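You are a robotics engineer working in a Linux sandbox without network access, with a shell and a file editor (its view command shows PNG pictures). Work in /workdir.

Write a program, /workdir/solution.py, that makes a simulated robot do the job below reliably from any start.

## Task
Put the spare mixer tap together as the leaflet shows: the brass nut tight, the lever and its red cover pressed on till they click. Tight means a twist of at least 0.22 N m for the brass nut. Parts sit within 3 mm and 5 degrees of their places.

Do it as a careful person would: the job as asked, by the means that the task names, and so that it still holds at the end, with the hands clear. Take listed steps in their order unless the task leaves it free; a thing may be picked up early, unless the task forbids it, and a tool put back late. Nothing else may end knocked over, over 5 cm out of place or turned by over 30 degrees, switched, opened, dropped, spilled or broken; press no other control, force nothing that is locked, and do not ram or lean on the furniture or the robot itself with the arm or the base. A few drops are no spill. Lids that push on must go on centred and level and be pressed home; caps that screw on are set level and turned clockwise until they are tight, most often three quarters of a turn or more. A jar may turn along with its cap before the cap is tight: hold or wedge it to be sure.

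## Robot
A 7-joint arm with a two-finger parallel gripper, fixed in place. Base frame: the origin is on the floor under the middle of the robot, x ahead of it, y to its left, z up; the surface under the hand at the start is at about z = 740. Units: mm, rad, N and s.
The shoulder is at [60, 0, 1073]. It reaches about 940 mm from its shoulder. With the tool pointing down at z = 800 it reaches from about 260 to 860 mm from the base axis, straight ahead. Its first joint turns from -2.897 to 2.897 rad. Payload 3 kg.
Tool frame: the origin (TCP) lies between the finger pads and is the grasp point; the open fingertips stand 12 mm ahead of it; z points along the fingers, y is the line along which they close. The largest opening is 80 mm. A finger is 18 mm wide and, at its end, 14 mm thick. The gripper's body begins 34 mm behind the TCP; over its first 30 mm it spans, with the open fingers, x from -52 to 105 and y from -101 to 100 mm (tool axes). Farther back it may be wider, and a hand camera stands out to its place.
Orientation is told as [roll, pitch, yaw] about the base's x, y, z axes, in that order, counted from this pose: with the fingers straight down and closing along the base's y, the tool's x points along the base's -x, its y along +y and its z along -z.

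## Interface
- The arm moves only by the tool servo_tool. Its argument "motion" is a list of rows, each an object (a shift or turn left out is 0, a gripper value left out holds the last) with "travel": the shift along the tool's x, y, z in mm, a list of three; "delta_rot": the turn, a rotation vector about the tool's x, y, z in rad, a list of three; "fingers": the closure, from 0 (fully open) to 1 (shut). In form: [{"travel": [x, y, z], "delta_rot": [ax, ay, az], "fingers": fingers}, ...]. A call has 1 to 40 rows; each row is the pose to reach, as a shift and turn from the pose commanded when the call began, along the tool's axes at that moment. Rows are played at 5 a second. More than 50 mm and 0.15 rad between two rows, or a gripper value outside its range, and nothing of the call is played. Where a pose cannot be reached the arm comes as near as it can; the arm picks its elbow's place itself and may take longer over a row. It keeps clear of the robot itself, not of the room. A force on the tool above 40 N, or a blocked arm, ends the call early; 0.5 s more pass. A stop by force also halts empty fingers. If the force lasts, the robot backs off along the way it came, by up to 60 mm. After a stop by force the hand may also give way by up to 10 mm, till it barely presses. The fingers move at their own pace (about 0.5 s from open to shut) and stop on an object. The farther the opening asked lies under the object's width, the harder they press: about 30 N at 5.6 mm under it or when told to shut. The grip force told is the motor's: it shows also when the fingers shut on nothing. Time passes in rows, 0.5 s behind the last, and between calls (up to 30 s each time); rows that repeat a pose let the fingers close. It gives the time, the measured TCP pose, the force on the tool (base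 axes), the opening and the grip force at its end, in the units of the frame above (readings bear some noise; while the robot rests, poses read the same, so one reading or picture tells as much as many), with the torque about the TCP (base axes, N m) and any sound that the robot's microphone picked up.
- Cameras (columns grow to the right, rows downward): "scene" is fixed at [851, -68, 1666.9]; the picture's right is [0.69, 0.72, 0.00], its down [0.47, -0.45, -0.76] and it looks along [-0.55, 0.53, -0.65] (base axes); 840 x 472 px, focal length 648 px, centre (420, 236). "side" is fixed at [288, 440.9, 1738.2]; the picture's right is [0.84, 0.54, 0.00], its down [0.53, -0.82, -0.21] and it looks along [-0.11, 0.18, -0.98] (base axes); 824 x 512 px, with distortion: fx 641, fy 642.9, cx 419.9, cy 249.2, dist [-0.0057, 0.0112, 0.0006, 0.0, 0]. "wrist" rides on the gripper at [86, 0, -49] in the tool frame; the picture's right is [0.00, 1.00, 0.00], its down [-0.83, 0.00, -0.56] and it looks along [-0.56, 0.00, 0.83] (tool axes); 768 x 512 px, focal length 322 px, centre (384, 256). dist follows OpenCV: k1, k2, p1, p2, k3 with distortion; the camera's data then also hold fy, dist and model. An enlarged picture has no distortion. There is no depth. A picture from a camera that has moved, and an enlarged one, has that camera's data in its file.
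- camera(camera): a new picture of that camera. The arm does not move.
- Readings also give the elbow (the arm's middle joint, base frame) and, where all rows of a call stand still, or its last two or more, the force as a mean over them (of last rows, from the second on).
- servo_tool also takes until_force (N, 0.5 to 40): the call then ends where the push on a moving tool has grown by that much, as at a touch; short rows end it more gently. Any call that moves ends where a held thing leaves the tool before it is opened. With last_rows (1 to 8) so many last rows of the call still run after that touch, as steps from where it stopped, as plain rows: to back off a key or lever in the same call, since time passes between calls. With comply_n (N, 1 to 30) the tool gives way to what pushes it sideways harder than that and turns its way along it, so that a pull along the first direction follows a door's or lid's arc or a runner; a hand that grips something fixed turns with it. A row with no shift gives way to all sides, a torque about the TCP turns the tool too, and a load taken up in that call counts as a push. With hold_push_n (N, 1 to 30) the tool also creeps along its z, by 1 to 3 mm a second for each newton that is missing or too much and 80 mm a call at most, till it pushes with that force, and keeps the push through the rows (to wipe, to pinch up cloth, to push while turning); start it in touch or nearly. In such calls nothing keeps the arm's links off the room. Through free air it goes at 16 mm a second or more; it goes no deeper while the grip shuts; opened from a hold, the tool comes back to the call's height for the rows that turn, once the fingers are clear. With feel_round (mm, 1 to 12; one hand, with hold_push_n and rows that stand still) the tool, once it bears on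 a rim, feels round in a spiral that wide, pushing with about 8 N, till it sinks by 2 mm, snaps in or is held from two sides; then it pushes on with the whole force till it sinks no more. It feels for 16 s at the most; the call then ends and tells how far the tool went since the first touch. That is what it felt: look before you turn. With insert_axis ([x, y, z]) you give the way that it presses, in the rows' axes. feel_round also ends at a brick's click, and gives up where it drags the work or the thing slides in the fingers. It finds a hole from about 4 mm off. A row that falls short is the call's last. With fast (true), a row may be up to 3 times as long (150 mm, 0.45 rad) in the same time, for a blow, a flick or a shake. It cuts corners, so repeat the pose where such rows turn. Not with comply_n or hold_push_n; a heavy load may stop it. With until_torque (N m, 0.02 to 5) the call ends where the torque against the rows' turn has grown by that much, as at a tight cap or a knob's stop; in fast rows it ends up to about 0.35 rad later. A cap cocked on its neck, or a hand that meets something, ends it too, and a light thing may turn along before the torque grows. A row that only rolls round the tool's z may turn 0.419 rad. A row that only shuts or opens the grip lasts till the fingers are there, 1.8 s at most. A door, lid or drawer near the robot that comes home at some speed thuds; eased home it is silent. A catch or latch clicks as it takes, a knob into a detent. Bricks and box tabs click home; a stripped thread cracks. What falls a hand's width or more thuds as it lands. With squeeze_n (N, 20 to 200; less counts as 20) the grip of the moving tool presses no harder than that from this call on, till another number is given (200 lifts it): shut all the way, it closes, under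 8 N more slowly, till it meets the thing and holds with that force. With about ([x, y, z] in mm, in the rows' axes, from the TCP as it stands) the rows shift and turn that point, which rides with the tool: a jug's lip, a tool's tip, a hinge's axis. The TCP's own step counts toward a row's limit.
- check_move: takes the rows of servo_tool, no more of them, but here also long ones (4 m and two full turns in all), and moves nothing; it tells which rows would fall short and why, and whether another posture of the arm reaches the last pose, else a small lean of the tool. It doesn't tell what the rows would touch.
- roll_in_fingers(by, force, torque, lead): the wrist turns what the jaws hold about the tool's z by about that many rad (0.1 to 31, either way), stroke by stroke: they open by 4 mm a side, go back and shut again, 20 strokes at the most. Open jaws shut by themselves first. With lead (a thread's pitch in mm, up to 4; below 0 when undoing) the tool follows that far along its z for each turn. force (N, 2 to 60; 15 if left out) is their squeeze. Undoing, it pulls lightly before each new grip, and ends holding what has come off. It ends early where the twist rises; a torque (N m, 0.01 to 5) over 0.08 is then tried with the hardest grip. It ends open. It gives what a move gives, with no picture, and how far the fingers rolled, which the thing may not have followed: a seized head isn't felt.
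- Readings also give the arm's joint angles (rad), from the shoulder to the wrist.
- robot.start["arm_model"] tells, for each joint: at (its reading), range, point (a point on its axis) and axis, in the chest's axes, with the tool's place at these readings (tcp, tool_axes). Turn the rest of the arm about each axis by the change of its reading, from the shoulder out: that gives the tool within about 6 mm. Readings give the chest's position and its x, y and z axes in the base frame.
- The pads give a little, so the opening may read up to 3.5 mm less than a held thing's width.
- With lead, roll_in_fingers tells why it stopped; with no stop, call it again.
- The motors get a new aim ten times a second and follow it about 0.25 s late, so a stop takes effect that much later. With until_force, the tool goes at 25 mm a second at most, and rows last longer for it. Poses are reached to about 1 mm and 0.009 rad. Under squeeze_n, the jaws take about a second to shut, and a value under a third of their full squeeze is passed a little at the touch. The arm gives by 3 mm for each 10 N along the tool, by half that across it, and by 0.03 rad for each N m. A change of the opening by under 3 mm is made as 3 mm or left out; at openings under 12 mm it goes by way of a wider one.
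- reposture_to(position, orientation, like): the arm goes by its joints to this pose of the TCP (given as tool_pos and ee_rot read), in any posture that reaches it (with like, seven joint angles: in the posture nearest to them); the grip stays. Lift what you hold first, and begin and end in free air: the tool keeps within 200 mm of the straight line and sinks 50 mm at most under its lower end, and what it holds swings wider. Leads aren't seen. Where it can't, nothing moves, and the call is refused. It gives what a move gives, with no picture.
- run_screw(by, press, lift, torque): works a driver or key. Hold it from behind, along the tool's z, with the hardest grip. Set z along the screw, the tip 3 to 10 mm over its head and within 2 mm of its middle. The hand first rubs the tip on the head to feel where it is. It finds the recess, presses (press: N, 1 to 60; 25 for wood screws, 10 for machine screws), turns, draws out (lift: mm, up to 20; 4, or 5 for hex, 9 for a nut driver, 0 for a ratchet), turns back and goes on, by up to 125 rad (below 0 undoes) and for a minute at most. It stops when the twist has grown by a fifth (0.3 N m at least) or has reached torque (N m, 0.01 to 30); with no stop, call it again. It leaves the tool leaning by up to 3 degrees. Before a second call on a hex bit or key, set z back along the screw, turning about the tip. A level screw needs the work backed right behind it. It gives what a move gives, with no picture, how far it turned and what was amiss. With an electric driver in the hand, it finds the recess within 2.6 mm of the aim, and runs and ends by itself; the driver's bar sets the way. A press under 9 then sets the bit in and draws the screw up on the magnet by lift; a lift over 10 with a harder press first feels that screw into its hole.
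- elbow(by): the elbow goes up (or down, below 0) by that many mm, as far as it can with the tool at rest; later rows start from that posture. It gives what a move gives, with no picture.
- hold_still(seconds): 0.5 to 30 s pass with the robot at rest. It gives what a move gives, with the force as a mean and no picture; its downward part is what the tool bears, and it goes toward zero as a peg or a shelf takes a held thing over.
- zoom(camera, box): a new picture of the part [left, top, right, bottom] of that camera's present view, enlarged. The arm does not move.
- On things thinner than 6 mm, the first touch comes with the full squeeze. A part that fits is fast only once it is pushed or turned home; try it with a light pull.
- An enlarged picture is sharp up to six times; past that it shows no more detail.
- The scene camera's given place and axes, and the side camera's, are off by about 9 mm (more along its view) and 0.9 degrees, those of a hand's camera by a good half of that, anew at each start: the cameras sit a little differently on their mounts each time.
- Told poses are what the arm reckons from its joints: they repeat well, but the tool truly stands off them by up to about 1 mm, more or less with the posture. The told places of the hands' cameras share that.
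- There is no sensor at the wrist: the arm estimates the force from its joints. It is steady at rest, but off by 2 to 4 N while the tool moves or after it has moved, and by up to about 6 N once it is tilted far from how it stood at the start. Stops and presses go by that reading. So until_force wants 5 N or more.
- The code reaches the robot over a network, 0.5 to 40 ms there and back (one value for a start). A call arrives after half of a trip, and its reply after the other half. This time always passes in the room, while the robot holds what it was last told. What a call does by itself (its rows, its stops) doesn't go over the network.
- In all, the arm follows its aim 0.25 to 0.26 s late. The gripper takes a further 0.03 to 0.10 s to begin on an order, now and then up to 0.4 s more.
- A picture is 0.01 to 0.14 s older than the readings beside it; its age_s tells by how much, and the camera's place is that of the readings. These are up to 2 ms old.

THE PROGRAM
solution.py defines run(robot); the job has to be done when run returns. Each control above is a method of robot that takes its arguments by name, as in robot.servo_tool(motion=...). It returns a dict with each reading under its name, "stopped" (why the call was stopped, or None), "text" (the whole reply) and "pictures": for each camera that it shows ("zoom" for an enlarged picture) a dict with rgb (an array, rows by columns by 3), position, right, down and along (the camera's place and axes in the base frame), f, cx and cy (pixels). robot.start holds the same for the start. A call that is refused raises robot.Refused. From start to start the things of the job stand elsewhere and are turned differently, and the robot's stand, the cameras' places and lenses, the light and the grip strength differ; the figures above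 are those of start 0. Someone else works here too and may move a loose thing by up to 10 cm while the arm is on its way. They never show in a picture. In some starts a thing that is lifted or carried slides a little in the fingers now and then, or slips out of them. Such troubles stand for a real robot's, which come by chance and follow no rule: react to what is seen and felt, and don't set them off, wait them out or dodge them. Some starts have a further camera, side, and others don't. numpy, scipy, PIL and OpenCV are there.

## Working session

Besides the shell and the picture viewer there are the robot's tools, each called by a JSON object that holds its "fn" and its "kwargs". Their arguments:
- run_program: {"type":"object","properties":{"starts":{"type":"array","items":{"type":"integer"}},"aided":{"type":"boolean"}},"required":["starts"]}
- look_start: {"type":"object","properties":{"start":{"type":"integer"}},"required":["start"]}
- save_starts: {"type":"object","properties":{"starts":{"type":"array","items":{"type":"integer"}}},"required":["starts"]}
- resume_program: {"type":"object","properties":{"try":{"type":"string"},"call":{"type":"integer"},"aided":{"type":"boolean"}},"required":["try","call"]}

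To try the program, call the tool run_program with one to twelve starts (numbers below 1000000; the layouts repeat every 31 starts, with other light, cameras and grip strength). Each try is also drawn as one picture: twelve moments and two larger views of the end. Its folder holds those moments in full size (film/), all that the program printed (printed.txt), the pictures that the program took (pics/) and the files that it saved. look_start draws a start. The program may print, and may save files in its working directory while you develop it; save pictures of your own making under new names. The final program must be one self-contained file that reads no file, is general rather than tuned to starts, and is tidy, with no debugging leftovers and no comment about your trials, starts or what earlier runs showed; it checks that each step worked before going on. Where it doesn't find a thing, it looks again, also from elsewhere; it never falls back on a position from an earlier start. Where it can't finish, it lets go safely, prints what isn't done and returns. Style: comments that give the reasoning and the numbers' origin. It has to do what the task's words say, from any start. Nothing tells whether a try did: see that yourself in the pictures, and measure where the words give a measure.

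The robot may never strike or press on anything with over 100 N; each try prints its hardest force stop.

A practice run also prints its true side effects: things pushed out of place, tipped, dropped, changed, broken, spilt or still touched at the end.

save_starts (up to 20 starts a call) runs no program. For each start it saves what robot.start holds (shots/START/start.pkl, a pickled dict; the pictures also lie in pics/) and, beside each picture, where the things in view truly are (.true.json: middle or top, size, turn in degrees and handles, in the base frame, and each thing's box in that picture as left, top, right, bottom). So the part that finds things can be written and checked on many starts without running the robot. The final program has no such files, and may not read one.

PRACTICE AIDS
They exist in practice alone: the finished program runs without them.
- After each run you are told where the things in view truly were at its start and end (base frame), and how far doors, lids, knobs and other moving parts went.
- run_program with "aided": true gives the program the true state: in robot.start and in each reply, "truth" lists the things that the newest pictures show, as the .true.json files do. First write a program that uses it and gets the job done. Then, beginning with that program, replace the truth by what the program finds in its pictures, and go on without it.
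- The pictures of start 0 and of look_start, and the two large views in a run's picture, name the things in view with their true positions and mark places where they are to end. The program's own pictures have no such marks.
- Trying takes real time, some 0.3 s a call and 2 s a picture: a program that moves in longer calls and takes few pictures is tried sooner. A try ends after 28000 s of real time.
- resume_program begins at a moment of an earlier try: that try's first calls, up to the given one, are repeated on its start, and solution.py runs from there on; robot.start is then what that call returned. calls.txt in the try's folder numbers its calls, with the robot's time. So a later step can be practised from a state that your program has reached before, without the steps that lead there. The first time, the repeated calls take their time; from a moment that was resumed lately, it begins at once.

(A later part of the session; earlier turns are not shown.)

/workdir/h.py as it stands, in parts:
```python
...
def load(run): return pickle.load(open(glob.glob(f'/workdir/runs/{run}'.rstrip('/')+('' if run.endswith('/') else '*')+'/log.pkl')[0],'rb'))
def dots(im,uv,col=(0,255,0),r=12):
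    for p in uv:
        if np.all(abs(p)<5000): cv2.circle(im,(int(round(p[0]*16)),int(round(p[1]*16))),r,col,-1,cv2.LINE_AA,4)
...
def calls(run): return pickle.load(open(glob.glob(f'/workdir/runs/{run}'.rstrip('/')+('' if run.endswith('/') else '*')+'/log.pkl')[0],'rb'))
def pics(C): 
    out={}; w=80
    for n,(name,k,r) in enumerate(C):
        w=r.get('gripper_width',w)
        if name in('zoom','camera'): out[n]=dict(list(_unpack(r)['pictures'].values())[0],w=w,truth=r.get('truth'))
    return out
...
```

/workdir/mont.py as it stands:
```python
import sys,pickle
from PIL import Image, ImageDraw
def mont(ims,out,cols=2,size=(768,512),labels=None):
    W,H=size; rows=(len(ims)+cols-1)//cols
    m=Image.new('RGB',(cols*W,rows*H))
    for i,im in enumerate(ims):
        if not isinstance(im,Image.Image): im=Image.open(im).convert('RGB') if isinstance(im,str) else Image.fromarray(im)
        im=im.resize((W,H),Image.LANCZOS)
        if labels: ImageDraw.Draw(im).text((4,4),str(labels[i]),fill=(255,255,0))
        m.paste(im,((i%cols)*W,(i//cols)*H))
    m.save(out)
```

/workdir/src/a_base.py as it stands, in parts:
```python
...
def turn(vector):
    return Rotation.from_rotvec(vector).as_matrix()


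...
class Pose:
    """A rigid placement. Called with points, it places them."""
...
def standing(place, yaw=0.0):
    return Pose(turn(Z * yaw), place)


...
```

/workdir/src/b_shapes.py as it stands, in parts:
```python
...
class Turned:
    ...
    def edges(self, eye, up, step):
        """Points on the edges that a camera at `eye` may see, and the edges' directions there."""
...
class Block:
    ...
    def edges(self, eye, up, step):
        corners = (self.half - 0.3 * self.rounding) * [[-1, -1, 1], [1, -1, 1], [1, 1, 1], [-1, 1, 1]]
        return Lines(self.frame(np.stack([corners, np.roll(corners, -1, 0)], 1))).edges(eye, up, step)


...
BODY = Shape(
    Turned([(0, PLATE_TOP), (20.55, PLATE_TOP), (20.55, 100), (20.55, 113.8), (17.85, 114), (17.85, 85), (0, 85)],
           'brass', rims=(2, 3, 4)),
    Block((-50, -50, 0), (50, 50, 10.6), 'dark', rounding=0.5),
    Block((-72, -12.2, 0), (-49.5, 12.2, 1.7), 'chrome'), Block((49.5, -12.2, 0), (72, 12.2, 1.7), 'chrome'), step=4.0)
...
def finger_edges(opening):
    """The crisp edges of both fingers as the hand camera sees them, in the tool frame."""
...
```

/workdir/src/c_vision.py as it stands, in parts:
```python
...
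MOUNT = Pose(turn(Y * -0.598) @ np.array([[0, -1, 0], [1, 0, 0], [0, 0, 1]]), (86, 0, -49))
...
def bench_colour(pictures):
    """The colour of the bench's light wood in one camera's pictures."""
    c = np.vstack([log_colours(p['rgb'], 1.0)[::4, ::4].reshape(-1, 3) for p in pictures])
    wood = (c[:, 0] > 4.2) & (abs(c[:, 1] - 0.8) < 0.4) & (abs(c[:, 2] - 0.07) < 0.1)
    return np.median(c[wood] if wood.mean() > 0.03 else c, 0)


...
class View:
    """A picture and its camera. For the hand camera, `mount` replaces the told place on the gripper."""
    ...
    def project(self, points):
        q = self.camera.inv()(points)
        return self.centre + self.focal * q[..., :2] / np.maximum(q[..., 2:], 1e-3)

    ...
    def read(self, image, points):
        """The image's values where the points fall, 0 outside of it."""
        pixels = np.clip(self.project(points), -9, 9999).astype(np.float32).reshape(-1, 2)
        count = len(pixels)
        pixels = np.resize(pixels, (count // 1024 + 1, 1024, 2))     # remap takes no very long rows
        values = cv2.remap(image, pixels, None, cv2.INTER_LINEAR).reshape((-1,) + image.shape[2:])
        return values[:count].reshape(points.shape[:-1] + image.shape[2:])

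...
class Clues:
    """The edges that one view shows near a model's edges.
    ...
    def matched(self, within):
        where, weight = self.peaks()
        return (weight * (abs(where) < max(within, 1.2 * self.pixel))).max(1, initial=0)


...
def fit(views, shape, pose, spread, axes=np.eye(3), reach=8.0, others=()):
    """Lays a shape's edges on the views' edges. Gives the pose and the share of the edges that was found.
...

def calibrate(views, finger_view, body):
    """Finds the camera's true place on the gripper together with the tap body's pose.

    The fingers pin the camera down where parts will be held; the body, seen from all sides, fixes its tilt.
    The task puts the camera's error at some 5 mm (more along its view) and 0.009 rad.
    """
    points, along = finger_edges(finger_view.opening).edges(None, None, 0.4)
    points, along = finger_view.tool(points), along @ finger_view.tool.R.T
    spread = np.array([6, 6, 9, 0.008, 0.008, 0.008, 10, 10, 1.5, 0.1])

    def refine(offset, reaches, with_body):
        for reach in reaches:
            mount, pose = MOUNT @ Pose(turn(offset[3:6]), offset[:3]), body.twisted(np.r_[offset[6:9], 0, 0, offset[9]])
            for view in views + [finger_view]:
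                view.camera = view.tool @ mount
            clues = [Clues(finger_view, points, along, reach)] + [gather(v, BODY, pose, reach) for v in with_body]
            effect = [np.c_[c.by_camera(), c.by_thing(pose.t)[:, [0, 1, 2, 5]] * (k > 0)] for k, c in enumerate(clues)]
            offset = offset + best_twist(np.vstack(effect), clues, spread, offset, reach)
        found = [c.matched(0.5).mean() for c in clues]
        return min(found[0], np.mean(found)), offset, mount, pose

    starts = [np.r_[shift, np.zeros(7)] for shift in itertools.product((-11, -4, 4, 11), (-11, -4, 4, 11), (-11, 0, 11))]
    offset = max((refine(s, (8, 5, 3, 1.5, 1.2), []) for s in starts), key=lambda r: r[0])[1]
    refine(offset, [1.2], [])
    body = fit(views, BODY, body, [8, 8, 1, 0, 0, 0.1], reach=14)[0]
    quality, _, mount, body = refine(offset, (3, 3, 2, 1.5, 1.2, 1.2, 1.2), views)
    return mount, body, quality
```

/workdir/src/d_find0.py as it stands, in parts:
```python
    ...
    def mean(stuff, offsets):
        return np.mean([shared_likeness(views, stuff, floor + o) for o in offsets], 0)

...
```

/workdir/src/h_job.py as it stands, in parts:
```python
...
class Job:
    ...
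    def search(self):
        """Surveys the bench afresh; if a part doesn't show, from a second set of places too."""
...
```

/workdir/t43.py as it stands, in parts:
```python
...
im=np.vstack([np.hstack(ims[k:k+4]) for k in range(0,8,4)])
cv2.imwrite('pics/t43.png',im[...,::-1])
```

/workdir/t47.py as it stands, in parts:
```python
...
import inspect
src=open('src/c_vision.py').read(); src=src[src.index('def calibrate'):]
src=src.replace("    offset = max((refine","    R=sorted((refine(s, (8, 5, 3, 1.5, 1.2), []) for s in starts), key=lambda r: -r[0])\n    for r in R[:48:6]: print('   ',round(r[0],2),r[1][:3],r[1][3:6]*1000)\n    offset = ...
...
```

```bash
cd /workdir; export OMP_NUM_THREADS=1; cat > mkcal.py <<'E'
from h import *
import re
out={}
for d in sorted(glob.glob('runs/01[35]*')+glob.glob('runs/02[1-9]*')):
    s=int(d.split('start')[1])
    if s in out: continue
    m=re.search(r'^TAP \[(.*?)\] (\S+)',open(d+'/printed.txt').read(),re.M)
    if not m: continue
    C=pickle.load(open(d+'/log.pkl','rb'))[:45]; P=pics(C); ns=sorted(P)[:10]
    t=np.array(m.group(1).split(),float); t[2]=740
    out[s]=dict(bench=bench_colour([P[n] for n in ns[:6]]),P=[P[n] for n in ns[6:]],post=t,yaw=float(m.group(2)))
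pickle.dump(out,open('/tmp/cals.pkl','wb')); print(len(out))
E
python mkcal.py; cat > t48.py <<'E'
from h import *
src=open('src/c_vision.py').read(); src=src[src.index('def calibrate'):]
src=src[:src.index("    quality, _,")]+'''    return [refine(offset, r, views) for r in VAR]
'''
src=src.replace("return min(found[0], np.mean(found)), offset","return (found[0] if not with_body else (found[0], np.mean(found[1:]))), offset")
exec(src)
VAR=[(3, 3, 2, 1.5, 1.2, 1.2, 1.2),(1.5,1.2,1.2,1.2,1.2),(2,1.5,1.2,1.2,1.2)]
D=pickle.load(open('/tmp/cals.pkl','rb'))
for s in sorted(D)[int(sys.argv[1])::2]:
    d=D[s]; V=[View(p,d['bench'],MOUNT,p['w']) for p in d['P']]
    R=calibrate(V[:3],V[3],standing(d['post']+[2,-2,0],d['yaw']+.02))
    print(s,' | '.join('%.2f %.2f z%.1f rot%s tap%s'%(*r[0],r[1][2],(r[1][3:6]*1000).round().astype(int),(r[3].t-d['post']).round(1)) for r in R),flush=True)
E
(python t48.py 0 > /tmp/a.txt & python t48.py 1 > /tmp/b.txt; wait); sort -n /tmp/a.txt /tmp/b.txt | tr -s ' '
```

```text
31
2 0.95 0.79 z4.9 rot[ 4 6 -1] tap[ 0. -0. -0.1] | 0.95 0.79 z4.9 rot[ 4 6 -1] tap[ 0. -0. -0.1] | 0.95 0.79 z4.9 rot[ 4 6 -1] tap[ 0. -0. -0.1]
5 0.94 0.72 z-12.4 rot[-2 -1 2] tap[-0. -0. -0.5] | 0.94 0.72 z-12.4 rot[-2 -1 2] tap[-0. -0. -0.5] | 0.94 0.72 z-12.4 rot[-2 -1 2] tap[-0. -0. -0.5]
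6 0.94 0.76 z-2.0 rot[ 1 2 -2] tap[0. 0. 0.5] | 0.94 0.76 z-2.0 rot[ 1 2 -2] tap[0. 0. 0.5] | 0.94 0.76 z-2.0 rot[ 1 2 -2] tap[0. 0. 0.5]
7 0.95 0.77 z-10.5 rot[4 1 1] tap[-0. 0. -0.4] | 0.95 0.77 z-10.5 rot[4 1 1] tap[-0. 0. -0.4] | 0.95 0.77 z-10.5 rot[4 1 1] tap[-0. 0. -0.4]
8 0.96 0.69 z-9.6 rot[5 4 4] tap[-0. -0. 0.3] | 0.96 0.69 z-9.6 rot[5 4 4] tap[-0. -0. 0.3] | 0.96 0.69 z-9.6 rot[5 4 4] tap[-0. -0. 0.3]
9 0.95 0.71 z12.9 rot[ 2 -1 0] tap[-0. -0. -0.6] | 0.95 0.71 z12.9 rot[ 2 -1 0] tap[-0. -0. -0.6] | 0.95 0.71 z12.9 rot[ 2 -1 0] tap[-0. -0. -0.6]
12 0.96 0.81 z5.6 rot[2 2 0] tap[0. 0. 0.7] | 0.96 0.81 z5.6 rot[2 2 0] tap[0. 0. 0.7] | 0.96 0.81 z5.6 rot[2 2 0] tap[0. 0. 0.7]
13 0.94 0.75 z1.8 rot[ 9 -4 -6] tap[ 0. -0. 0.] | 0.94 0.75 z1.8 rot[ 9 -4 -6] tap[ 0. -0. 0.] | 0.94 0.75 z1.8 rot[ 9 -4 -6] tap[ 0. -0. 0.]
15 0.96 0.79 z2.9 rot[ 1 -1 2] tap[-0. -0. 0.] | 0.96 0.79 z2.9 rot[ 1 -1 2] tap[-0.1 -0. 0. ] | 0.96 0.79 z2.9 rot[ 1 -1 2] tap[-0. -0. 0.]
34 0.94 0.71 z6.6 rot[ 0 -3 2] tap[0. 0. 0.2] | 0.94 0.71 z6.6 rot[ 0 -3 2] tap[0. 0. 0.2] | 0.94 0.71 z6.6 rot[ 0 -3 2] tap[0. 0. 0.2]
35 0.96 0.78 z0.8 rot[3 1 2] tap[-0. 0. 0.] | 0.96 0.78 z0.8 rot[3 1 2] tap[-0. 0. 0.] | 0.96 0.78 z0.8 rot[3 1 2] tap[-0. 0. 0.]
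37 0.94 0.74 z-8.5 rot[-7 -5 -3] tap[0. 0. 0.3] | 0.94 0.74 z-8.5 rot[-7 -5 -3] tap[0. 0. 0.3] | 0.94 0.74 z-8.5 rot[-7 -5 -3] tap[0. 0. 0.3]
41 0.94 0.74 z20.1 rot[4 0 4] tap[0. 0. 0.3] | 0.94 0.74 z20.1 rot[4 0 4] tap[0. 0. 0.3] | 0.94 0.74 z20.1 rot[4 0 4] tap[0. 0. 0.3]
42 0.95 0.78 z3.1 rot[-4 -3 -4] tap[ 0. -0. 0.2] | 0.95 0.78 z3.1 rot[-4 -3 -4] tap[ 0. -0. 0.2] | 0.95 0.78 z3.1 rot[-4 -3 -4] tap[ 0. -0. 0.2]
45 0.96 0.75 z-7.3 rot[10 -8 0] tap[-0. 0. 0.9] | 0.96 0.75 z-7.3 rot[10 -8 0] tap[-0. 0. 0.9] | 0.96 0.75 z-7.3 rot[10 -8 0] tap[-0. 0. 0.9]
46 0.96 0.73 z1.3 rot[ 0 -3 -2] tap[ 0. -0. 0.2] | 0.96 0.73 z1.3 rot[ 0 -3 -2] tap[ 0. -0. 0.2] | 0.96 0.73 z1.3 rot[ 0 -3 -2] tap[ 0. -0. 0.2]
62 0.94 0.74 z-4.2 rot[ 0 -5 -5] tap[-0. 0. -0.8] | 0.94 0.74 z-4.2 rot[ 0 -5 -5] tap[-0. 0. -0.8] | 0.94 0.74 z-4.2 rot[ 0 -5 -5] tap[-0. 0. -0.8]
63 0.95 0.73 z-4.6 rot[15 2 0] tap[ 0. -0. 0.2] | 0.95 0.73 z-4.6 rot[15 2 0] tap[0. 0. 0.2] | 0.95 0.73 z-4.6 rot[15 2 0] tap[ 0. -0. 0.2]
65 0.96 0.75 z-0.6 rot[ 9 -4 -3] tap[ 0. -0. -0.1] | 0.96 0.75 z-0.6 rot[ 9 -4 -3] tap[ 0. -0. -0.1] | 0.96 0.75 z-0.6 rot[ 9 -4 -3] tap[ 0. -0. -0.1]
66 0.96 0.74 z-0.1 rot[6 2 3] tap[-0. -0. 0.4] | 0.96 0.74 z-0.1 rot[6 2 3] tap[-0. -0. 0.4] | 0.96 0.74 z-0.1 rot[6 2 3] tap[-0. -0. 0.4]
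93 0.32 0.77 z-16.2 rot[7 5 2] tap[-0. -0. -1.6] | 0.95 0.56 z-12.5 rot[11 2 0] tap[-0.1 0.3 -1.2] | 0.95 0.56 z-12.5 rot[11 2 0] tap[-0.1 0.3 -1.2]
94 0.95 0.77 z11.0 rot[ 6 -2 -3] tap[-0. 0. -0.1] | 0.95 0.77 z11.0 rot[ 6 -2 -3] tap[-0. 0. -0.1] | 0.95 0.77 z11.0 rot[ 6 -2 -3] tap[-0. 0. -0.1]
95 0.94 0.75 z1.4 rot[ 4 -4 -2] tap[ 0. -0. -1.2] | 0.94 0.75 z1.4 rot[ 4 -4 -2] tap[ 0. -0. -1.2] | 0.94 0.75 z1.4 rot[ 4 -4 -2] tap[ 0. -0. -1.2]
96 0.97 0.79 z2.8 rot[-2 -1 -3] tap[-0. 0. 0.2] | 0.97 0.79 z2.8 rot[-2 -1 -3] tap[-0. 0. 0.2] | 0.97 0.79 z2.8 rot[-2 -1 -3] tap[-0. 0. 0.2]
97 0.96 0.76 z2.5 rot[12 2 3] tap[ 0. -0. 0.1] | 0.96 0.76 z2.5 rot[12 2 3] tap[ 0. -0. 0.1] | 0.96 0.76 z2.5 rot[12 2 3] tap[ 0. -0. 0.1]
98 0.96 0.77 z3.4 rot[5 3 1] tap[-0. 0. 0.3] | 0.96 0.77 z3.4 rot[5 3 1] tap[-0. 0. 0.3] | 0.96 0.77 z3.4 rot[5 3 1] tap[-0. 0. 0.3]
99 0.96 0.76 z4.9 rot[-6 -2 3] tap[-0. -0. 0.3] | 0.96 0.76 z4.9 rot[-6 -2 3] tap[-0. -0. 0.3] | 0.96 0.76 z4.9 rot[-6 -2 3] tap[-0. -0. 0.3]
100 0.96 0.77 z-1.7 rot[ -5 -10 -3] tap[ 0. 0. -0.2] | 0.96 0.77 z-1.7 rot[ -5 -10 -3] tap[ 0. 0. -0.2] | 0.96 0.77 z-1.7 rot[ -5 -10 -3] tap[ 0. 0. -0.2]
101 0.95 0.76 z3.6 rot[ 5 -9 -2] tap[ 0. -0. -0.] | 0.95 0.76 z3.6 rot[ 5 -9 -2] tap[ 0. -0. -0.] | 0.95 0.76 z3.6 rot[ 5 -9 -2] tap[ 0. -0. -0.]
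102 0.95 0.74 z3.9 rot[-4 -3 -4] tap[-0. 0. -0.6] | 0.95 0.74 z3.9 rot[-4 -3 -4] tap[-0. 0. -0.6] | 0.95 0.74 z3.9 rot[-4 -3 -4] tap[-0. 0. -0.6]
103 0.94 0.77 z-3.5 rot[-7 -2 -3] tap[-0. 0. 0.3] | 0.94 0.77 z-3.5 rot[-7 -2 -3] tap[-0. 0. 0.3] | 0.94 0.77 z-3.5 rot[-7 -2 -3] tap[-0. 0. 0.3]
```

```bash
cd /workdir; export OMP_NUM_THREADS=1; cat > t49.py <<'E'
from h import *
D=pickle.load(open('/tmp/cals.pkl','rb'))
for s,off in ((93,[0.1,3.3,-12,.011,.002,0]),(5,[-1.54,-5.33,-12.4,-.002,-.001,.002])):
    d=D[s]; m=MOUNT@Pose(turn(off[3:]),off[:3]); V=[View(p,d['bench'],m,p['w']) for p in d['P']][:3]
    print(s,[{k:v for k,v in p.items() if k not in('rgb','truth','right','down','along')} for p in d['P'][:2]])
    for z in (732,736,740,744):
        p,e=fit(V,BODY,standing([*d['post'][:2],z],d['yaw']),[2,2,2,0,0,.01],reach=4); print(z,p.t,round(e,2))
    for v in V:
        R=[]
        for k in (.96,.98,1,1.02):
            f=v.focal; v.focal=f*k
            p,e=max((fit([v],BODY,standing([*d['post'][:2],z],d['yaw']),[4,4,4,0.005,0.005,.01],reach=6) for z in (732,740)),key=lambda r:r[1]); v.focal=f; R.append((k,p.t.round(1).tolist(),round(e,2)))
        print(R)
for r in ('024_start93','024_start5'):
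    C=calls(r); print({k:v for k,v in C[0][2]['pictures']['wrist'].items() if k!='rgb'})
E
python t49.py; ls runs/024_start93/pics | head -5; cat runs/024_start93/pics/*014*.json | head -40 | tr -d ' \n'
```

```text
93 [{'position': array([151.7, 637.2, 963.8]), 'f': 646.4, 'cx': 387.0, 'cy': 355.4, 'age_s': 0.034, 'w': 80.1}, {'position': array([206.7, 535.4, 964. ]), 'f': 645.6, 'cx': 389.0, 'cy': 367.3, 'age_s': 0.042, 'w': 80.1}]
732 [229.02 618.39 736.63] 0.59
736 [229.01 618.41 736.8 ] 0.59
740 [228.98 618.39 736.98] 0.58
744 [228.96 618.4  737.15] 0.58
[(0.96, [225.9, 618.8, 741.1], 0.7), (0.98, [228.0, 618.3, 738.3], 0.73), (1, [230.3, 617.6, 734.7], 0.73), (1.02, [232.5, 616.9, 731.4], 0.72)]
[(0.96, [228.6, 615.1, 742.0], 0.71), (0.98, [229.3, 617.5, 738.1], 0.74), (1, [229.9, 619.8, 734.7], 0.74), (1.02, [230.2, 621.9, 731.9], 0.69)]
[(0.96, [232.0, 618.3, 741.2], 0.75), (0.98, [229.7, 618.8, 738.0], 0.8), (1, [227.5, 619.3, 734.7], 0.79), (1.02, [225.2, 619.8, 731.6], 0.78)]
5 [{'position': array([151.3, 651.5, 963.5]), 'f': 645.6, 'cx': 385.0, 'cy': 357.3, 'age_s': 0.032, 'w': 80.1}, {'position': array([209.3, 543.2, 964.6]), 'f': 652.4, 'cx': 385.0, 'cy': 357.3, 'age_s': 0.023, 'w': 80.1}]
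732 [228.82 618.19 739.4 ] 0.71
736 [228.82 618.18 739.49] 0.71
740 [228.81 618.18 739.57] 0.71
744 [228.81 618.17 739.65] 0.7
[(0.96, [225.7, 618.6, 744.5], 0.68), (0.98, [227.7, 618.3, 741.8], 0.72), (1, [228.8, 618.3, 739.9], 0.68), (1.02, [231.0, 617.6, 736.6], 0.68)]
[(0.96, [227.7, 613.9, 745.6], 0.69), (0.98, [228.2, 616.0, 742.6], 0.73), (1, [228.8, 618.1, 739.4], 0.71), (1.02, [229.5, 621.2, 735.5], 0.71)]
[(0.96, [233.0, 617.3, 745.4], 0.69), (0.98, [231.0, 617.6, 742.7], 0.71), (1, [228.8, 618.1, 739.4], 0.71), (1.02, [226.6, 618.7, 736.2], 0.71)]
{'position': array([-230.1,  463.2, 1180.9]), 'right': array([-0.,  1.,  0.]), 'down': array([0.83, 0.  , 0.56]), 'along': array([ 0.56,  0.  , -0.83]), 'f': 321.9, 'cx': 384.0, 'cy': 256.0, 'age_s': 0.033}
{'position': array([-278.6,  363.2, 1187.9]), 'right': array([ 0.,  1., -0.]), 'down': array([0.83, 0.  , 0.56]), 'along': array([ 0.56, -0.  , -0.83]), 'f': 321.9, 'cx': 384.0, 'cy': 256.0, 'age_s': 0.049}
000_scene.json
000_scene.png
000_side.json
000_side.png
000_wrist.json
{"position":[428.1,367.0,1128.9],"right":[-0.71,0.7042,0.0017],"down":[0.5806,0.584,0.5674],"along":[0.3986,0.4038,-0.8234],"f":445.5,"cx":384.7,"cy":354.2,"age_s":0.024}
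```

```bash
cd /workdir; export OMP_NUM_THREADS=1; cat > t49.py <<'E'
from h import *
D=pickle.load(open('/tmp/cals.pkl','rb')); ims=[]
for s,off in ((93,[0.0,3.35,-11.9,.001,.003,0]),(5,[-1.54,-5.33,-12.4,-.002,-.001,.002])):
    d=D[s]; m=MOUNT@Pose(turn(off[3:]),off[:3]); f=View(d['P'][3],d['bench'],m,d['P'][3]['w'])
    pts,al=finger_edges(f.opening).edges(None,None,1.0); c=Clues(f,f.tool(pts),al@f.tool.R.T,1.2); mm=c.matched(.5)
    im=np.clip(f.rgb*1.5,0,255).astype(np.uint8); uv=f.project(c.points); dots(im,uv[mm>.4],(0,255,0),8); dots(im,uv[mm<=.4],(255,0,0),8)
    dots(im,f.project(f.tool(np.array([[x,y,-34] for x in (-20,-10,0,10,20,30) for y in range(-60,61,10)]))),(0,0,255),20)
    ims.append(im[180:])
cv2.imwrite('pics/t43.png',cv2.resize(np.vstack(ims)[...,::-1],None,fx=1.7,fy=1.7))
E
python t49.py
```

```text
(no output)
```

View /workdir/pics/t43.png

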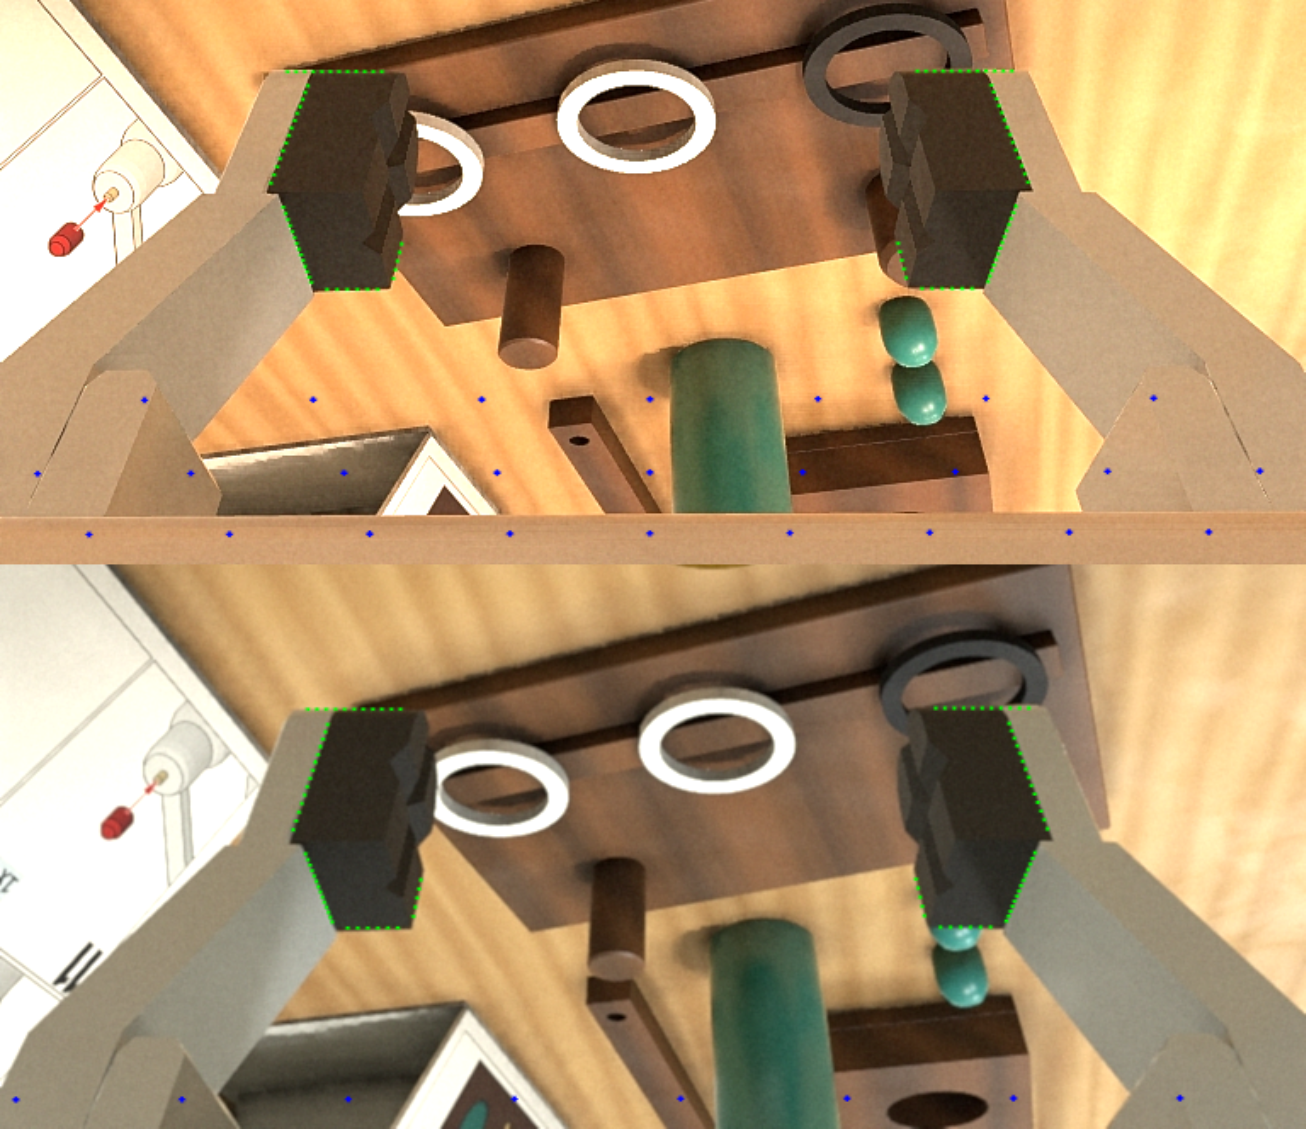

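```bash
cd /workdir; ls; wc -l src/*; cat mk.sh; cat exp/dev.py; cat exp/spy.py
```

```text
bak
cal.pkl
data.pkl
dev.py
ed.py
exp
h.py
he0.npy
he9.npy
lg.sh
m8.pkl
mk.sh
mkcal.py
mkdata.py
mont.py
pics
refine.py
runs
shots
solution.py
src
start0
t1.py
t10.py
t11.py
t12.py
t13.py
t14.py
t15.py
t16.py
t17.py
t18.py
t19.py
t2.py
t20.py
t21.py
t22.py
t23.py
t24.py
t25.py
t26.py
t27.py
t28.py
t29.py
t3.py
t30.py
t31.py
t32.py
t33.py
t34.py
t35.py
t36.py
t37.py
t38.py
t39.py
t4.py
t40.py
t41.py
t42.py
t43.py
t44.py
t45.py
t46.py
t47.py
t48.py
t49.py
t5.py
t6.py
t7.py
t8.py
t9.py
tab.py
   119 src/a_base.py
   249 src/b_shapes.py
   300 src/c_vision.py
    24 src/d_find0.py
   176 src/e_arm.py
   334 src/f_find.py
   251 src/g_plan.py
   487 src/h_job.py
  1940 total
cat src/[a-h]_*.py exp/spy.py exp/dev.py > solution.py; python -c "import ast;ast.parse(open('solution.py').read())"

_run = run
REPLAY = (None, 0)
def run(robot):
    spy = Spy(robot, *REPLAY); t0 = time.time()
    try: _run(spy)
    except Exception:
        import traceback; print(traceback.format_exc())
    finally:
        spy.save(); print('real', time.time() - t0); print('=' * 2500)


import pickle, time, glob, copy
np.set_printoptions(suppress=True, precision=2, linewidth=200)
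def _pack(r):
    r = dict(r); r['pictures'] = {k: dict(p, rgb=cv2.imencode('.png', p['rgb'], [cv2.IMWRITE_PNG_COMPRESSION, 1])[1]) for k, p in r.get('pictures', {}).items()}; return r
def _unpack(r):
    r = dict(r); r['pictures'] = {k: dict(p, rgb=cv2.imdecode(p['rgb'], 1)) for k, p in r['pictures'].items()}; return r
class ReplayOver(BaseException): pass
class Spy:
    """Logs calls; can replay the first `upto` calls of an earlier log."""
    def __init__(s, robot, replay=None, upto=0):
        s.r = robot; s.n = 0; s.quiet = False; s.upto = upto; s.Refused = robot.Refused if robot else KeyError
        s.old = pickle.load(open(glob.glob(f'/workdir/runs/{replay}*/log.pkl')[0], 'rb')) if replay else None
        s.start = _unpack(s.old[0][2]) if replay else robot.start
        s.log = [('start', {}, _pack(s.start))]; s.last = s.start
    def __getattr__(s, name):
        def call(**k):
            s.n += 1
            if s.n <= s.upto and s.n < len(s.old):
                if s.old[s.n][0] != name: print('REPLAY MISMATCH', s.n, name, s.old[s.n][0]); raise ReplayOver()
                s.log.append(s.old[s.n]); r = _unpack(s.old[s.n][2])
            else:
                if s.r is None: raise ReplayOver()
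                try: r = getattr(s.r, name)(**k)
                except s.Refused as e:
                    s.n -= 1; print('REFUSED', name, e); raise
                s.log.append((name, k, _pack(r)))
            s.last = r
            if s.quiet: return r
            if name in ('camera', 'zoom'): print(f'  [{s.n}] pic')
            elif name != 'check_move':
                known = ('clock','tool_pos','ee_rot','wrist_','gripper_','joint','elbow','chest')
                extra = ' | '.join(l for l in r['text'].split('\n') if not l.startswith(known + ('stops so far', 'mean force'))).replace("the force on the tool changed by as much as was asked; the commanded pose now lies on the row's line, as far along as the tool got", 'FORCE')
                o = ','.join(f'{a}={b}' for a, b in k.items() if a != 'motion')
                print(f"  [{s.n}] t{r['clock']} {len(k['motion']) if 'motion' in k else name} {o} {r['tool_pos']} {r['ee_rot']} F{r['wrist_force']} T{r['wrist_torque']} w{r['gripper_width']}/{r['gripper_force']} {extra}".replace(', ', ' '))
            else: print(f'  [{s.n}]', name, r['text'])
            return r
        return call
    def save(s): pickle.dump(s.log, open('log.pkl', 'wb'))
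TN = {'screw cover': 'red cover', 'swivel spout': 'spout', 'spare tap lever': 'lever', 'tap cartridge': 'cartridge'}
```

```bash
cd /workdir; cat src/a_base.py src/b_shapes.py
```

```text
"""Puts the spare mixer tap together as its leaflet shows.

All measuring is done with the hand camera. Colours tell roughly where a part is; the edges of a model of
the part then tell its pose to a fraction of a millimetre. Lengths are in mm, angles in rad, forces in N.
"""
import copy
import functools
import heapq
import itertools
from collections import namedtuple

import cv2
import numpy as np
from scipy.ndimage import gaussian_filter1d, maximum_filter
from scipy.spatial import cKDTree
from scipy.spatial.transform import Rotation
from scipy.stats import norm, qmc

TABLE = 740.0                       # height of the bench, as the task gives it
X, Y, Z = np.eye(3)


class Trouble(Exception):
    """A step did not work out; the text says what."""


class Stuck(Exception):
    """A step did not work out, and trying it again would do no good."""


# ---------------------------------------------------------------------------------------------- geometry

def unit(v):
    v = np.asarray(v, float)
    return v / (np.linalg.norm(v, axis=-1, keepdims=True) + 1e-12)


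def turn(vector):
    return Rotation.from_rotvec(vector).as_matrix()


def turn_of(matrix):
    return Rotation.from_matrix(matrix).as_rotvec()


def heading(v):
    return float(np.arctan2(v[1], v[0]))


def level(angle):
    return np.array([np.cos(angle), np.sin(angle), 0.0])


def wrap(angle):
    return (angle + np.pi) % (2 * np.pi) - np.pi


def angle_between(a, b):
    return float(np.arccos(np.clip(unit(a) @ unit(b), -1, 1)))


def turn_onto(a, b):
    """The smallest turn that takes direction a to direction b."""
    axis = np.cross(a, b)
    if np.linalg.norm(axis) < 1e-9:
        axis = np.cross(a, X if abs(unit(a)[0]) < 0.9 else Y)
    return turn(unit(axis) * angle_between(a, b))


def ramp(value, low, high):
    return np.clip((value - low) / (high - low), 0, 1)


class Pose:
    """A rigid placement. Called with points, it places them."""

    def __init__(self, R=np.eye(3), t=(0, 0, 0)):
        self.R, self.t = np.array(R, float), np.array(t, float)

    def __call__(self, points):
        return np.asarray(points, float) @ self.R.T + self.t

    def __matmul__(self, other):
        return Pose(self.R @ other.R, self(other.t))

    def inv(self):
        return Pose(self.R.T, -self.t @ self.R)

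    def shifted(self, by):
        return Pose(self.R, self.t + by)

    def twisted(self, twist):
        """Shifted by twist[:3] and turned about its own origin by twist[3:]."""
        return Pose(turn(twist[3:6]) @ self.R, self.t + twist[:3])

    def toward(self, other, share):
        return self.twisted(share * np.r_[other.t - self.t, turn_of(other.R @ self.R.T)])

    @property
    def axis(self):
        return self.R[:, 2]

    @property
    def tilt(self):
        return angle_between(self.axis, Z)

    @property
    def yaw(self):
        return heading(self.R[:, 0])


def standing(place, yaw=0.0):
    return Pose(turn(Z * yaw), place)


def fingers_down(yaw):
    """Tool axes with the fingers straight down; the hand camera then looks along the heading `yaw`."""
    return turn(Z * yaw) @ np.diag([-1.0, 1.0, -1.0])


# ------------------------------------------------------------------------------------------------ shapes

class Turned:
    """A solid of revolution.

    `outline` runs (radius, height) from the bottom outward, up and back in. `rims` are the indices of the
    corners that show as a crisp circle.
    """
    CELL = 0.25

    def __init__(self, outline, stuff, rims=(), at=(0, 0, 0), axis=Z):
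        self.outline, self.stuff, self.rims = np.array(outline, float), stuff, rims
        self.frame = Pose(turn_onto(Z, axis), at)
        self.low = self.outline[:, 1].min()
        cells = (self.outline - [0, self.low]) / self.CELL
        self.section = np.zeros(np.ceil(cells.max(0)[::-1]).astype(int) + 2, np.uint8)
        cv2.fillPoly(self.section, [np.round(cells).astype(np.int32)], 1)
        self.section = cv2.erode(self.section, None)        # so that a grazing line of sight passes

    def faces(self):
        """Each piece of the outline with its outward normal, as (radial, axial)."""
        for a, b in zip(self.outline, np.roll(self.outline, -1, 0)):
            if a[0] + b[0] > 0:
                yield a, b, unit([b[1] - a[1], a[0] - b[0]])

    def holds(self, points):
        q = self.frame.inv()(points)
        col = np.round(np.hypot(q[..., 0], q[..., 1]) / self.CELL).astype(int)
        row = np.round((q[..., 2] - self.low) / self.CELL).astype(int)
        rows, cols = self.section.shape
        return (row >= 0) & (self.section[np.clip(row, 0, rows - 1), np.minimum(col, cols - 1)] > 0)

    def skin(self, step):
        points, normals = [], []
        for a, b, n in self.faces():
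            count = max(1, round(np.linalg.norm(b - a) / step))
            for r, h in a + np.outer((np.arange(count) + 0.5) / count, b - a):
                out = ring(max(6, round(2 * np.pi * r / step)))
                points.append(r * out + h * Z)
                normals.append(n[0] * out + n[1] * Z)
        return self.frame(np.vstack(points)), np.vstack(normals) @ self.frame.R.T

    def edges(self, eye, up, step):
        """Points on the edges that a camera at `eye` may see, and the edges' directions there."""
        eye, up = self.frame.inv()(eye), up @ self.frame.R
        points, along = [np.zeros((0, 3))], [np.zeros((0, 3))]
        for r, h in self.outline[list(self.rims)]:
            out = ring(max(16, round(2 * np.pi * r / step)))
            points.append(r * out + h * Z)
            along.append(np.cross(Z, out))
        for a, b, n in self.faces():
            length = np.linalg.norm(b - a)
            if n[0] < 0.9 or length < 4:
                continue
            out = ring(360)
            normals = n[0] * out + n[1] * Z
            to_eye = unit(eye - (a[0] + b[0]) / 2 * out - (a[1] + b[1]) / 2 * Z)
            facing = (normals * to_eye).sum(1)
            lines = np.sign(facing) != np.sign(np.roll(facing, 1))
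            if self.stuff == 'chrome':
                # Chrome mirrors the bench below the horizon and the room above it. That border is sharper
                # than the outline. The bench's edge lies about 0.1 rad under the true horizon.
                rise = (2 * facing[:, None] * normals - to_eye) @ up + 0.1
                lines |= (np.sign(rise) != np.sign(np.roll(rise, 1))) & (facing > 0.25) & (abs(up[2]) < 0.6)
            count = max(2, round(length / step))
            profile = a + np.outer((np.arange(count) + 0.5) / count, b - a)
            for o in out[lines]:
                points.append(np.outer(profile[:, 0], o) + np.outer(profile[:, 1], Z))
                along.append(np.tile(unit((b - a)[0] * o + (b - a)[1] * Z), (count, 1)))
        return self.frame(np.vstack(points)), np.vstack(along) @ self.frame.R.T


class Block:
    """A box between two corners. Of its edges only those round its top are taken as crisp."""

    def __init__(self, low, high, stuff, frame=Pose(), rounding=0.0):
        self.half = (np.array(high, float) - low) / 2
        self.frame = frame @ Pose(t=np.array(low) + self.half)
        self.stuff, self.rounding = stuff, rounding

    def holds(self, points):
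        return (abs(self.frame.inv()(points)) < self.half - 0.3 * self.rounding).all(-1)

    def distance(self, points):
        beyond = abs(self.frame.inv()(points)) - self.half
        return np.linalg.norm(np.maximum(beyond, 0), axis=-1) + np.minimum(beyond.max(-1), 0)

    def skin(self, step):
        points, normals = [], []
        for k, side in itertools.product(range(3), (-1, 1)):
            ticks = [np.linspace(-h, h, max(2, round(2 * h / step) + 1)) for h in self.half]
            ticks[k] = [side * self.half[k]]
            points.append(np.stack(np.meshgrid(*ticks), -1).reshape(-1, 3))
            normals.append(np.tile(side * np.eye(3)[k], (len(points[-1]), 1)))
        return self.frame(np.vstack(points)), np.vstack(normals) @ self.frame.R.T

    def edges(self, eye, up, step):
        corners = (self.half - 0.3 * self.rounding) * [[-1, -1, 1], [1, -1, 1], [1, 1, 1], [-1, 1, 1]]
        return Lines(self.frame(np.stack([corners, np.roll(corners, -1, 0)], 1))).edges(eye, up, step)


class Lines:
    """Straight edges without a body."""

    def __init__(self, ends):
        self.ends = np.array(ends, float)

    def holds(self, points):
        return np.zeros(points.shape[:-1], bool)

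    def edges(self, eye, up, step):
        points, along = [], []
        for a, b in self.ends:
            count = max(2, round(np.linalg.norm(b - a) / step))
            points.append(a + np.outer((np.arange(count) + 0.5) / count, b - a))
            along.append(np.tile(unit(b - a), (count, 1)))
        return np.vstack(points), np.vstack(along)


def ring(count):
    angles = np.arange(count) * 2 * np.pi / count
    return np.c_[np.cos(angles), np.sin(angles), np.zeros(count)]


def rod(start, end, radius, stuff):
    span = np.array(end, float) - start
    length = np.linalg.norm(span)
    return Turned([(0, 0), (radius, 0), (radius, length), (0, length)], stuff, at=start, axis=span)


def washer(inner, outer, height, stuff):
    return Turned([(inner, 0), (outer, 0), (outer, height), (inner, height)], stuff, rims=(0, 1, 2, 3))


class Shape:
    """A rigid thing made of solids, with points spread over its surface."""
    SIGHT = np.r_[0.9:12:0.9, 12:60:2.4, 60:160:5]       # where a line of sight is tested for cover

    def __init__(self, *solids, step=3.0):
        self.solids = solids
        bodies = [s for s in solids if not isinstance(s, Lines)]
        skins = [s.skin(step) for s in bodies]
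        points, normals = (np.vstack(v) for v in zip(*skins))
        stuff = np.concatenate([[s.stuff] * len(p) for s, (p, _) in zip(bodies, skins)])
        bare = ~self.holds(points + 0.8 * normals)
        self.points, self.normals, self.stuff = points[bare], normals[bare], stuff[bare]
        self.middle, self.size = (self.points.min(0) + self.points.max(0)) / 2, np.ptp(self.points, axis=0)

    def holds(self, points):
        return np.any([s.holds(points) for s in self.solids], 0)

    def hides(self, points, eye):
        return self.holds(points[:, None] + unit(eye - points)[:, None] * self.SIGHT[:, None]).any(1)

    def edges(self, eye, up, step):
        points, along = (np.vstack(v) for v in zip(*[s.edges(eye, up, step) for s in self.solids]))
        seen = ~self.hides(points, eye)
        return points[seen], along[seen]


# The kit's sizes were measured with the hand camera. Each part's origin is the middle of its bottom face,
# z is up as it sits in the tap, and the spout's pipe and the lever's handle point along -x.
PLATE_TOP, POST_TOP = 10.0, 115.0
BODY = Shape(
    Turned([(0, PLATE_TOP), (20.55, PLATE_TOP), (20.55, 100), (20.55, 113.8), (17.85, 114), (17.85, 85), (0, 85)],
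           'brass', rims=(2, 3, 4)),
    Block((-50, -50, 0), (50, 50, 10.6), 'dark', rounding=0.5),
    Block((-72, -12.2, 0), (-49.5, 12.2, 1.7), 'chrome'), Block((49.5, -12.2, 0), (72, 12.2, 1.7), 'chrome'), step=4.0)

SHAPES = {
    'base seal': Shape(washer(21.3, 28.45, 5, 'black')),
    'plinth ring': Shape(Turned([(21.3, 0), (29.8, 0), (28.1, 13.7), (21.3, 13.7)], 'chrome', rims=(1, 2, 3))),
    'slip ring': Shape(washer(21.1, 28.1, 5, 'white')),
    'spout': Shape(
        Turned([(21.1, 0), (27.5, 0), (27.5, 55), (21.1, 55)], 'chrome', rims=(0, 1, 2, 3)),
        rod((-26, 0, 26), (-143, 0, 76.5), 9.8, 'chrome'), rod((-143, 0, 76.5), (-158, 0, 76), 9.8, 'chrome'),
        rod((-158, 0, 76), (-164, 0, 63), 9.8, 'chrome'), rod((-164, 0, 63), (-164, 0, 50), 9.8, 'chrome'),
        Turned([(0, 40), (11.5, 40), (11.5, 51), (0, 51)], 'chrome', rims=(1, 2), at=(-164, 0, 0))),
    'cartridge': Shape(
        Turned([(0, 0), (16.5, 0), (17.4, 0.9), (17.4, 33.7), (0, 33.7)], 'blue', rims=(2, 3)),
        Turned([(0, 33.7), (11.55, 33.7), (11.55, 48.8), (10.5, 49.8), (0, 49.8)], 'white', rims=(1, 2)),
        Turned([(0, 49.8), (4.5, 49.8), (4.5, 66.8), (3.5, 67.8), (0, 67.8)], 'white', rims=(1, 3)), step=2.0),
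    'brass nut': Shape(Turned([(21, 0), (24.85, 0), (24.85, 16), (24.2, 16.8), (12.25, 16.8), (12.25, 11.6),
                               (21, 11.6)], 'brass', rims=(0, 1, 3, 4, 5))),
    'dome cover': Shape(Turned([(26.5, 0), (28.7, 0), (28.7, 24), (27.3, 29), (24, 33), (18.5, 35.3), (12.7, 36.1),
                                (12.7, 33.8), (22, 31), (26.5, 24)], 'chrome', rims=(0, 1, 6))),
    'lever': Shape(
        Turned([(0, 0), (22, 0), (21, 22), (18, 25), (0, 25)], 'chrome', rims=(1, 2, 3)),
        Turned([(0, 25), (3.8, 25), (3.8, 30), (2.8, 31), (0, 31)], 'brass', rims=(3,)),
        Block((-80, -8.9, -6.5), (0, 8.9, 0), 'chrome', Pose(turn(Y * 0.18), (-18, 0, 20.8)), rounding=2.0), step=2.5),
    'red cover': Shape(Turned([(0, 0), (8.9, 0), (8.9, 9.8), (6, 13), (0, 13)], 'red', rims=(1, 2, 3)), step=2.0),
}

LEAFLET = ('base seal', 'plinth ring', 'slip ring', 'spout', 'slip ring', 'cartridge', 'brass nut', 'dome cover',
           'lever', 'red cover')

# A place to grip: a cylinder by its middle, axis, half length and width. `offset` shifts it along the fingers'
# line: the rubber seal goes oval in a grip across it, so it is taken by its wall.
Hold = namedtuple('Hold', 'middle axis half width offset', defaults=(0.0,))

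# How a part goes on: it is taken by its first hold with the TCP at one of `heights` over its bottom. Its bottom
# is then `over` the bench when it clears the tap, meets what guides it at `entry`, and is let go at `release`.
Recipe = namedtuple('Recipe', 'holds heights over entry release')
RECIPES = {
    'base seal': Recipe([Hold(Z * 2.5, Z, 2.5, 9, 23.9)], (14,), POST_TOP, POST_TOP, 110),
    # The hand's face lies 34 behind the TCP, so a ring can be carried only some 40 down the post.
    'plinth ring': Recipe([Hold(Z * 7, Z, 7, 58.5)], (14.5,), POST_TOP, POST_TOP, 72),
    'slip ring': Recipe([Hold(Z * 2.5, Z, 2.5, 56.2)], (9.5, 12.8), POST_TOP, POST_TOP, 77),
    'spout': Recipe([Hold(Z * 27.5, Z, 27.5, 55), Hold(np.array([-62, 0, 41.5]), unit([-117, 0, 50.5]), 24, 19.6)],
                    (48,), POST_TOP, POST_TOP, 36),
    'cartridge': Recipe([Hold(Z * 42, Z, 8, 23.1), Hold(Z * 17, Z, 16, 34.8)], (48,), POST_TOP, POST_TOP, 83),
    'brass nut': Recipe([Hold(Z * 8, Z, 8, 49.7)], (16,), 153, 124, 107),
    'dome cover': Recipe([Hold(Z * 12, Z, 12, 57.4)], (26,), 153, 124, 94),
    'lever': Recipe([Hold(Z * 11, Z, 11, 43), Hold(Z * 28, Z, 3, 7.6)], (18,), 153, 153, 130),
    'red cover': Recipe([Hold(Z * 5, Z, 5, 17.8)], (14,), 167, 167, 157),
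}
# Where each part's bottom ends up over the bench, in the leaflet's order: the sum of the heights below it.
SEATS = (12, 17, 31.8, 37, 93, 85, 106.7, 97.2, 136.4, 161.4)

# What else stands on the bench. The rings start on the board's rail, the spout at times on its two pegs.
BOARD_TOP, RAIL_TOP = 12.0, 20.0
BOARD = Shape(Block((-85, -135, 0), (85, 135, BOARD_TOP), 'dark'), Block((37, -120, BOARD_TOP), (53, 120, RAIL_TOP), 'dark'),
              Turned([(0, 12), (19, 12), (19, 52), (0, 52)], 'dark', rims=(2,), at=(-45, -90, 0)),
              Turned([(0, 12), (9, 12), (9, 52), (0, 52)], 'dark', rims=(2,), at=(-45, 74, 0)), step=5.0)
POT = Shape(Turned([(0, 0), (27.5, 0), (27.5, 95), (25, 95), (25, 4), (0, 4)], 'teal', rims=(1, 2, 3)), step=5.0)
KNOB = Shape(Turned([(0, 0), (7, 2), (12, 9), (12, 16), (7, 23), (0, 25)], 'teal'), step=4.0)


def finger_edges(opening):
    """The crisp edges of both fingers as the hand camera sees them, in the tool frame."""
    ends = np.array([[(7.6, 1.5, 10.1), (7.6, 13, 10.1)],         # outline of the tip
                     [(8.4, 9.3, -5), (7.7, 9.6, 8.5)],           # black pad against white finger
                     [(-8.7, 0.8, -5.7), (-8.7, 7.3, -5.7)],      # far edge of the pad's back
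                     [(-8.7, -0.1, -5), (-8.7, -0.1, 0)],               # far edge of the pad's face
                     [(-7.5, 8.05, -5.9), (7, 8.05, -5.9)]])        # pad's back against the finger
    ends = ends + [0, opening / 2, 0]
    return Lines(np.vstack([ends, ends * [1, -1, 1]]))


def finger_blocks(opening):
    """Pads and shanks of both fingers in the tool frame: 18 wide, 14 thick, ending 12 past the TCP."""
    blocks = []
    for side in (1, -1):
        for inner, outer, half, back, front in ((0, 14.5, 9, -7, 12), (8, 26, 10.5, -36, -7)):
            y = sorted(side * (opening / 2 + np.array([inner, outer])))
            blocks.append(Block((-half, y[0], back), (half, y[1], front), 'black'))
    return blocks
```

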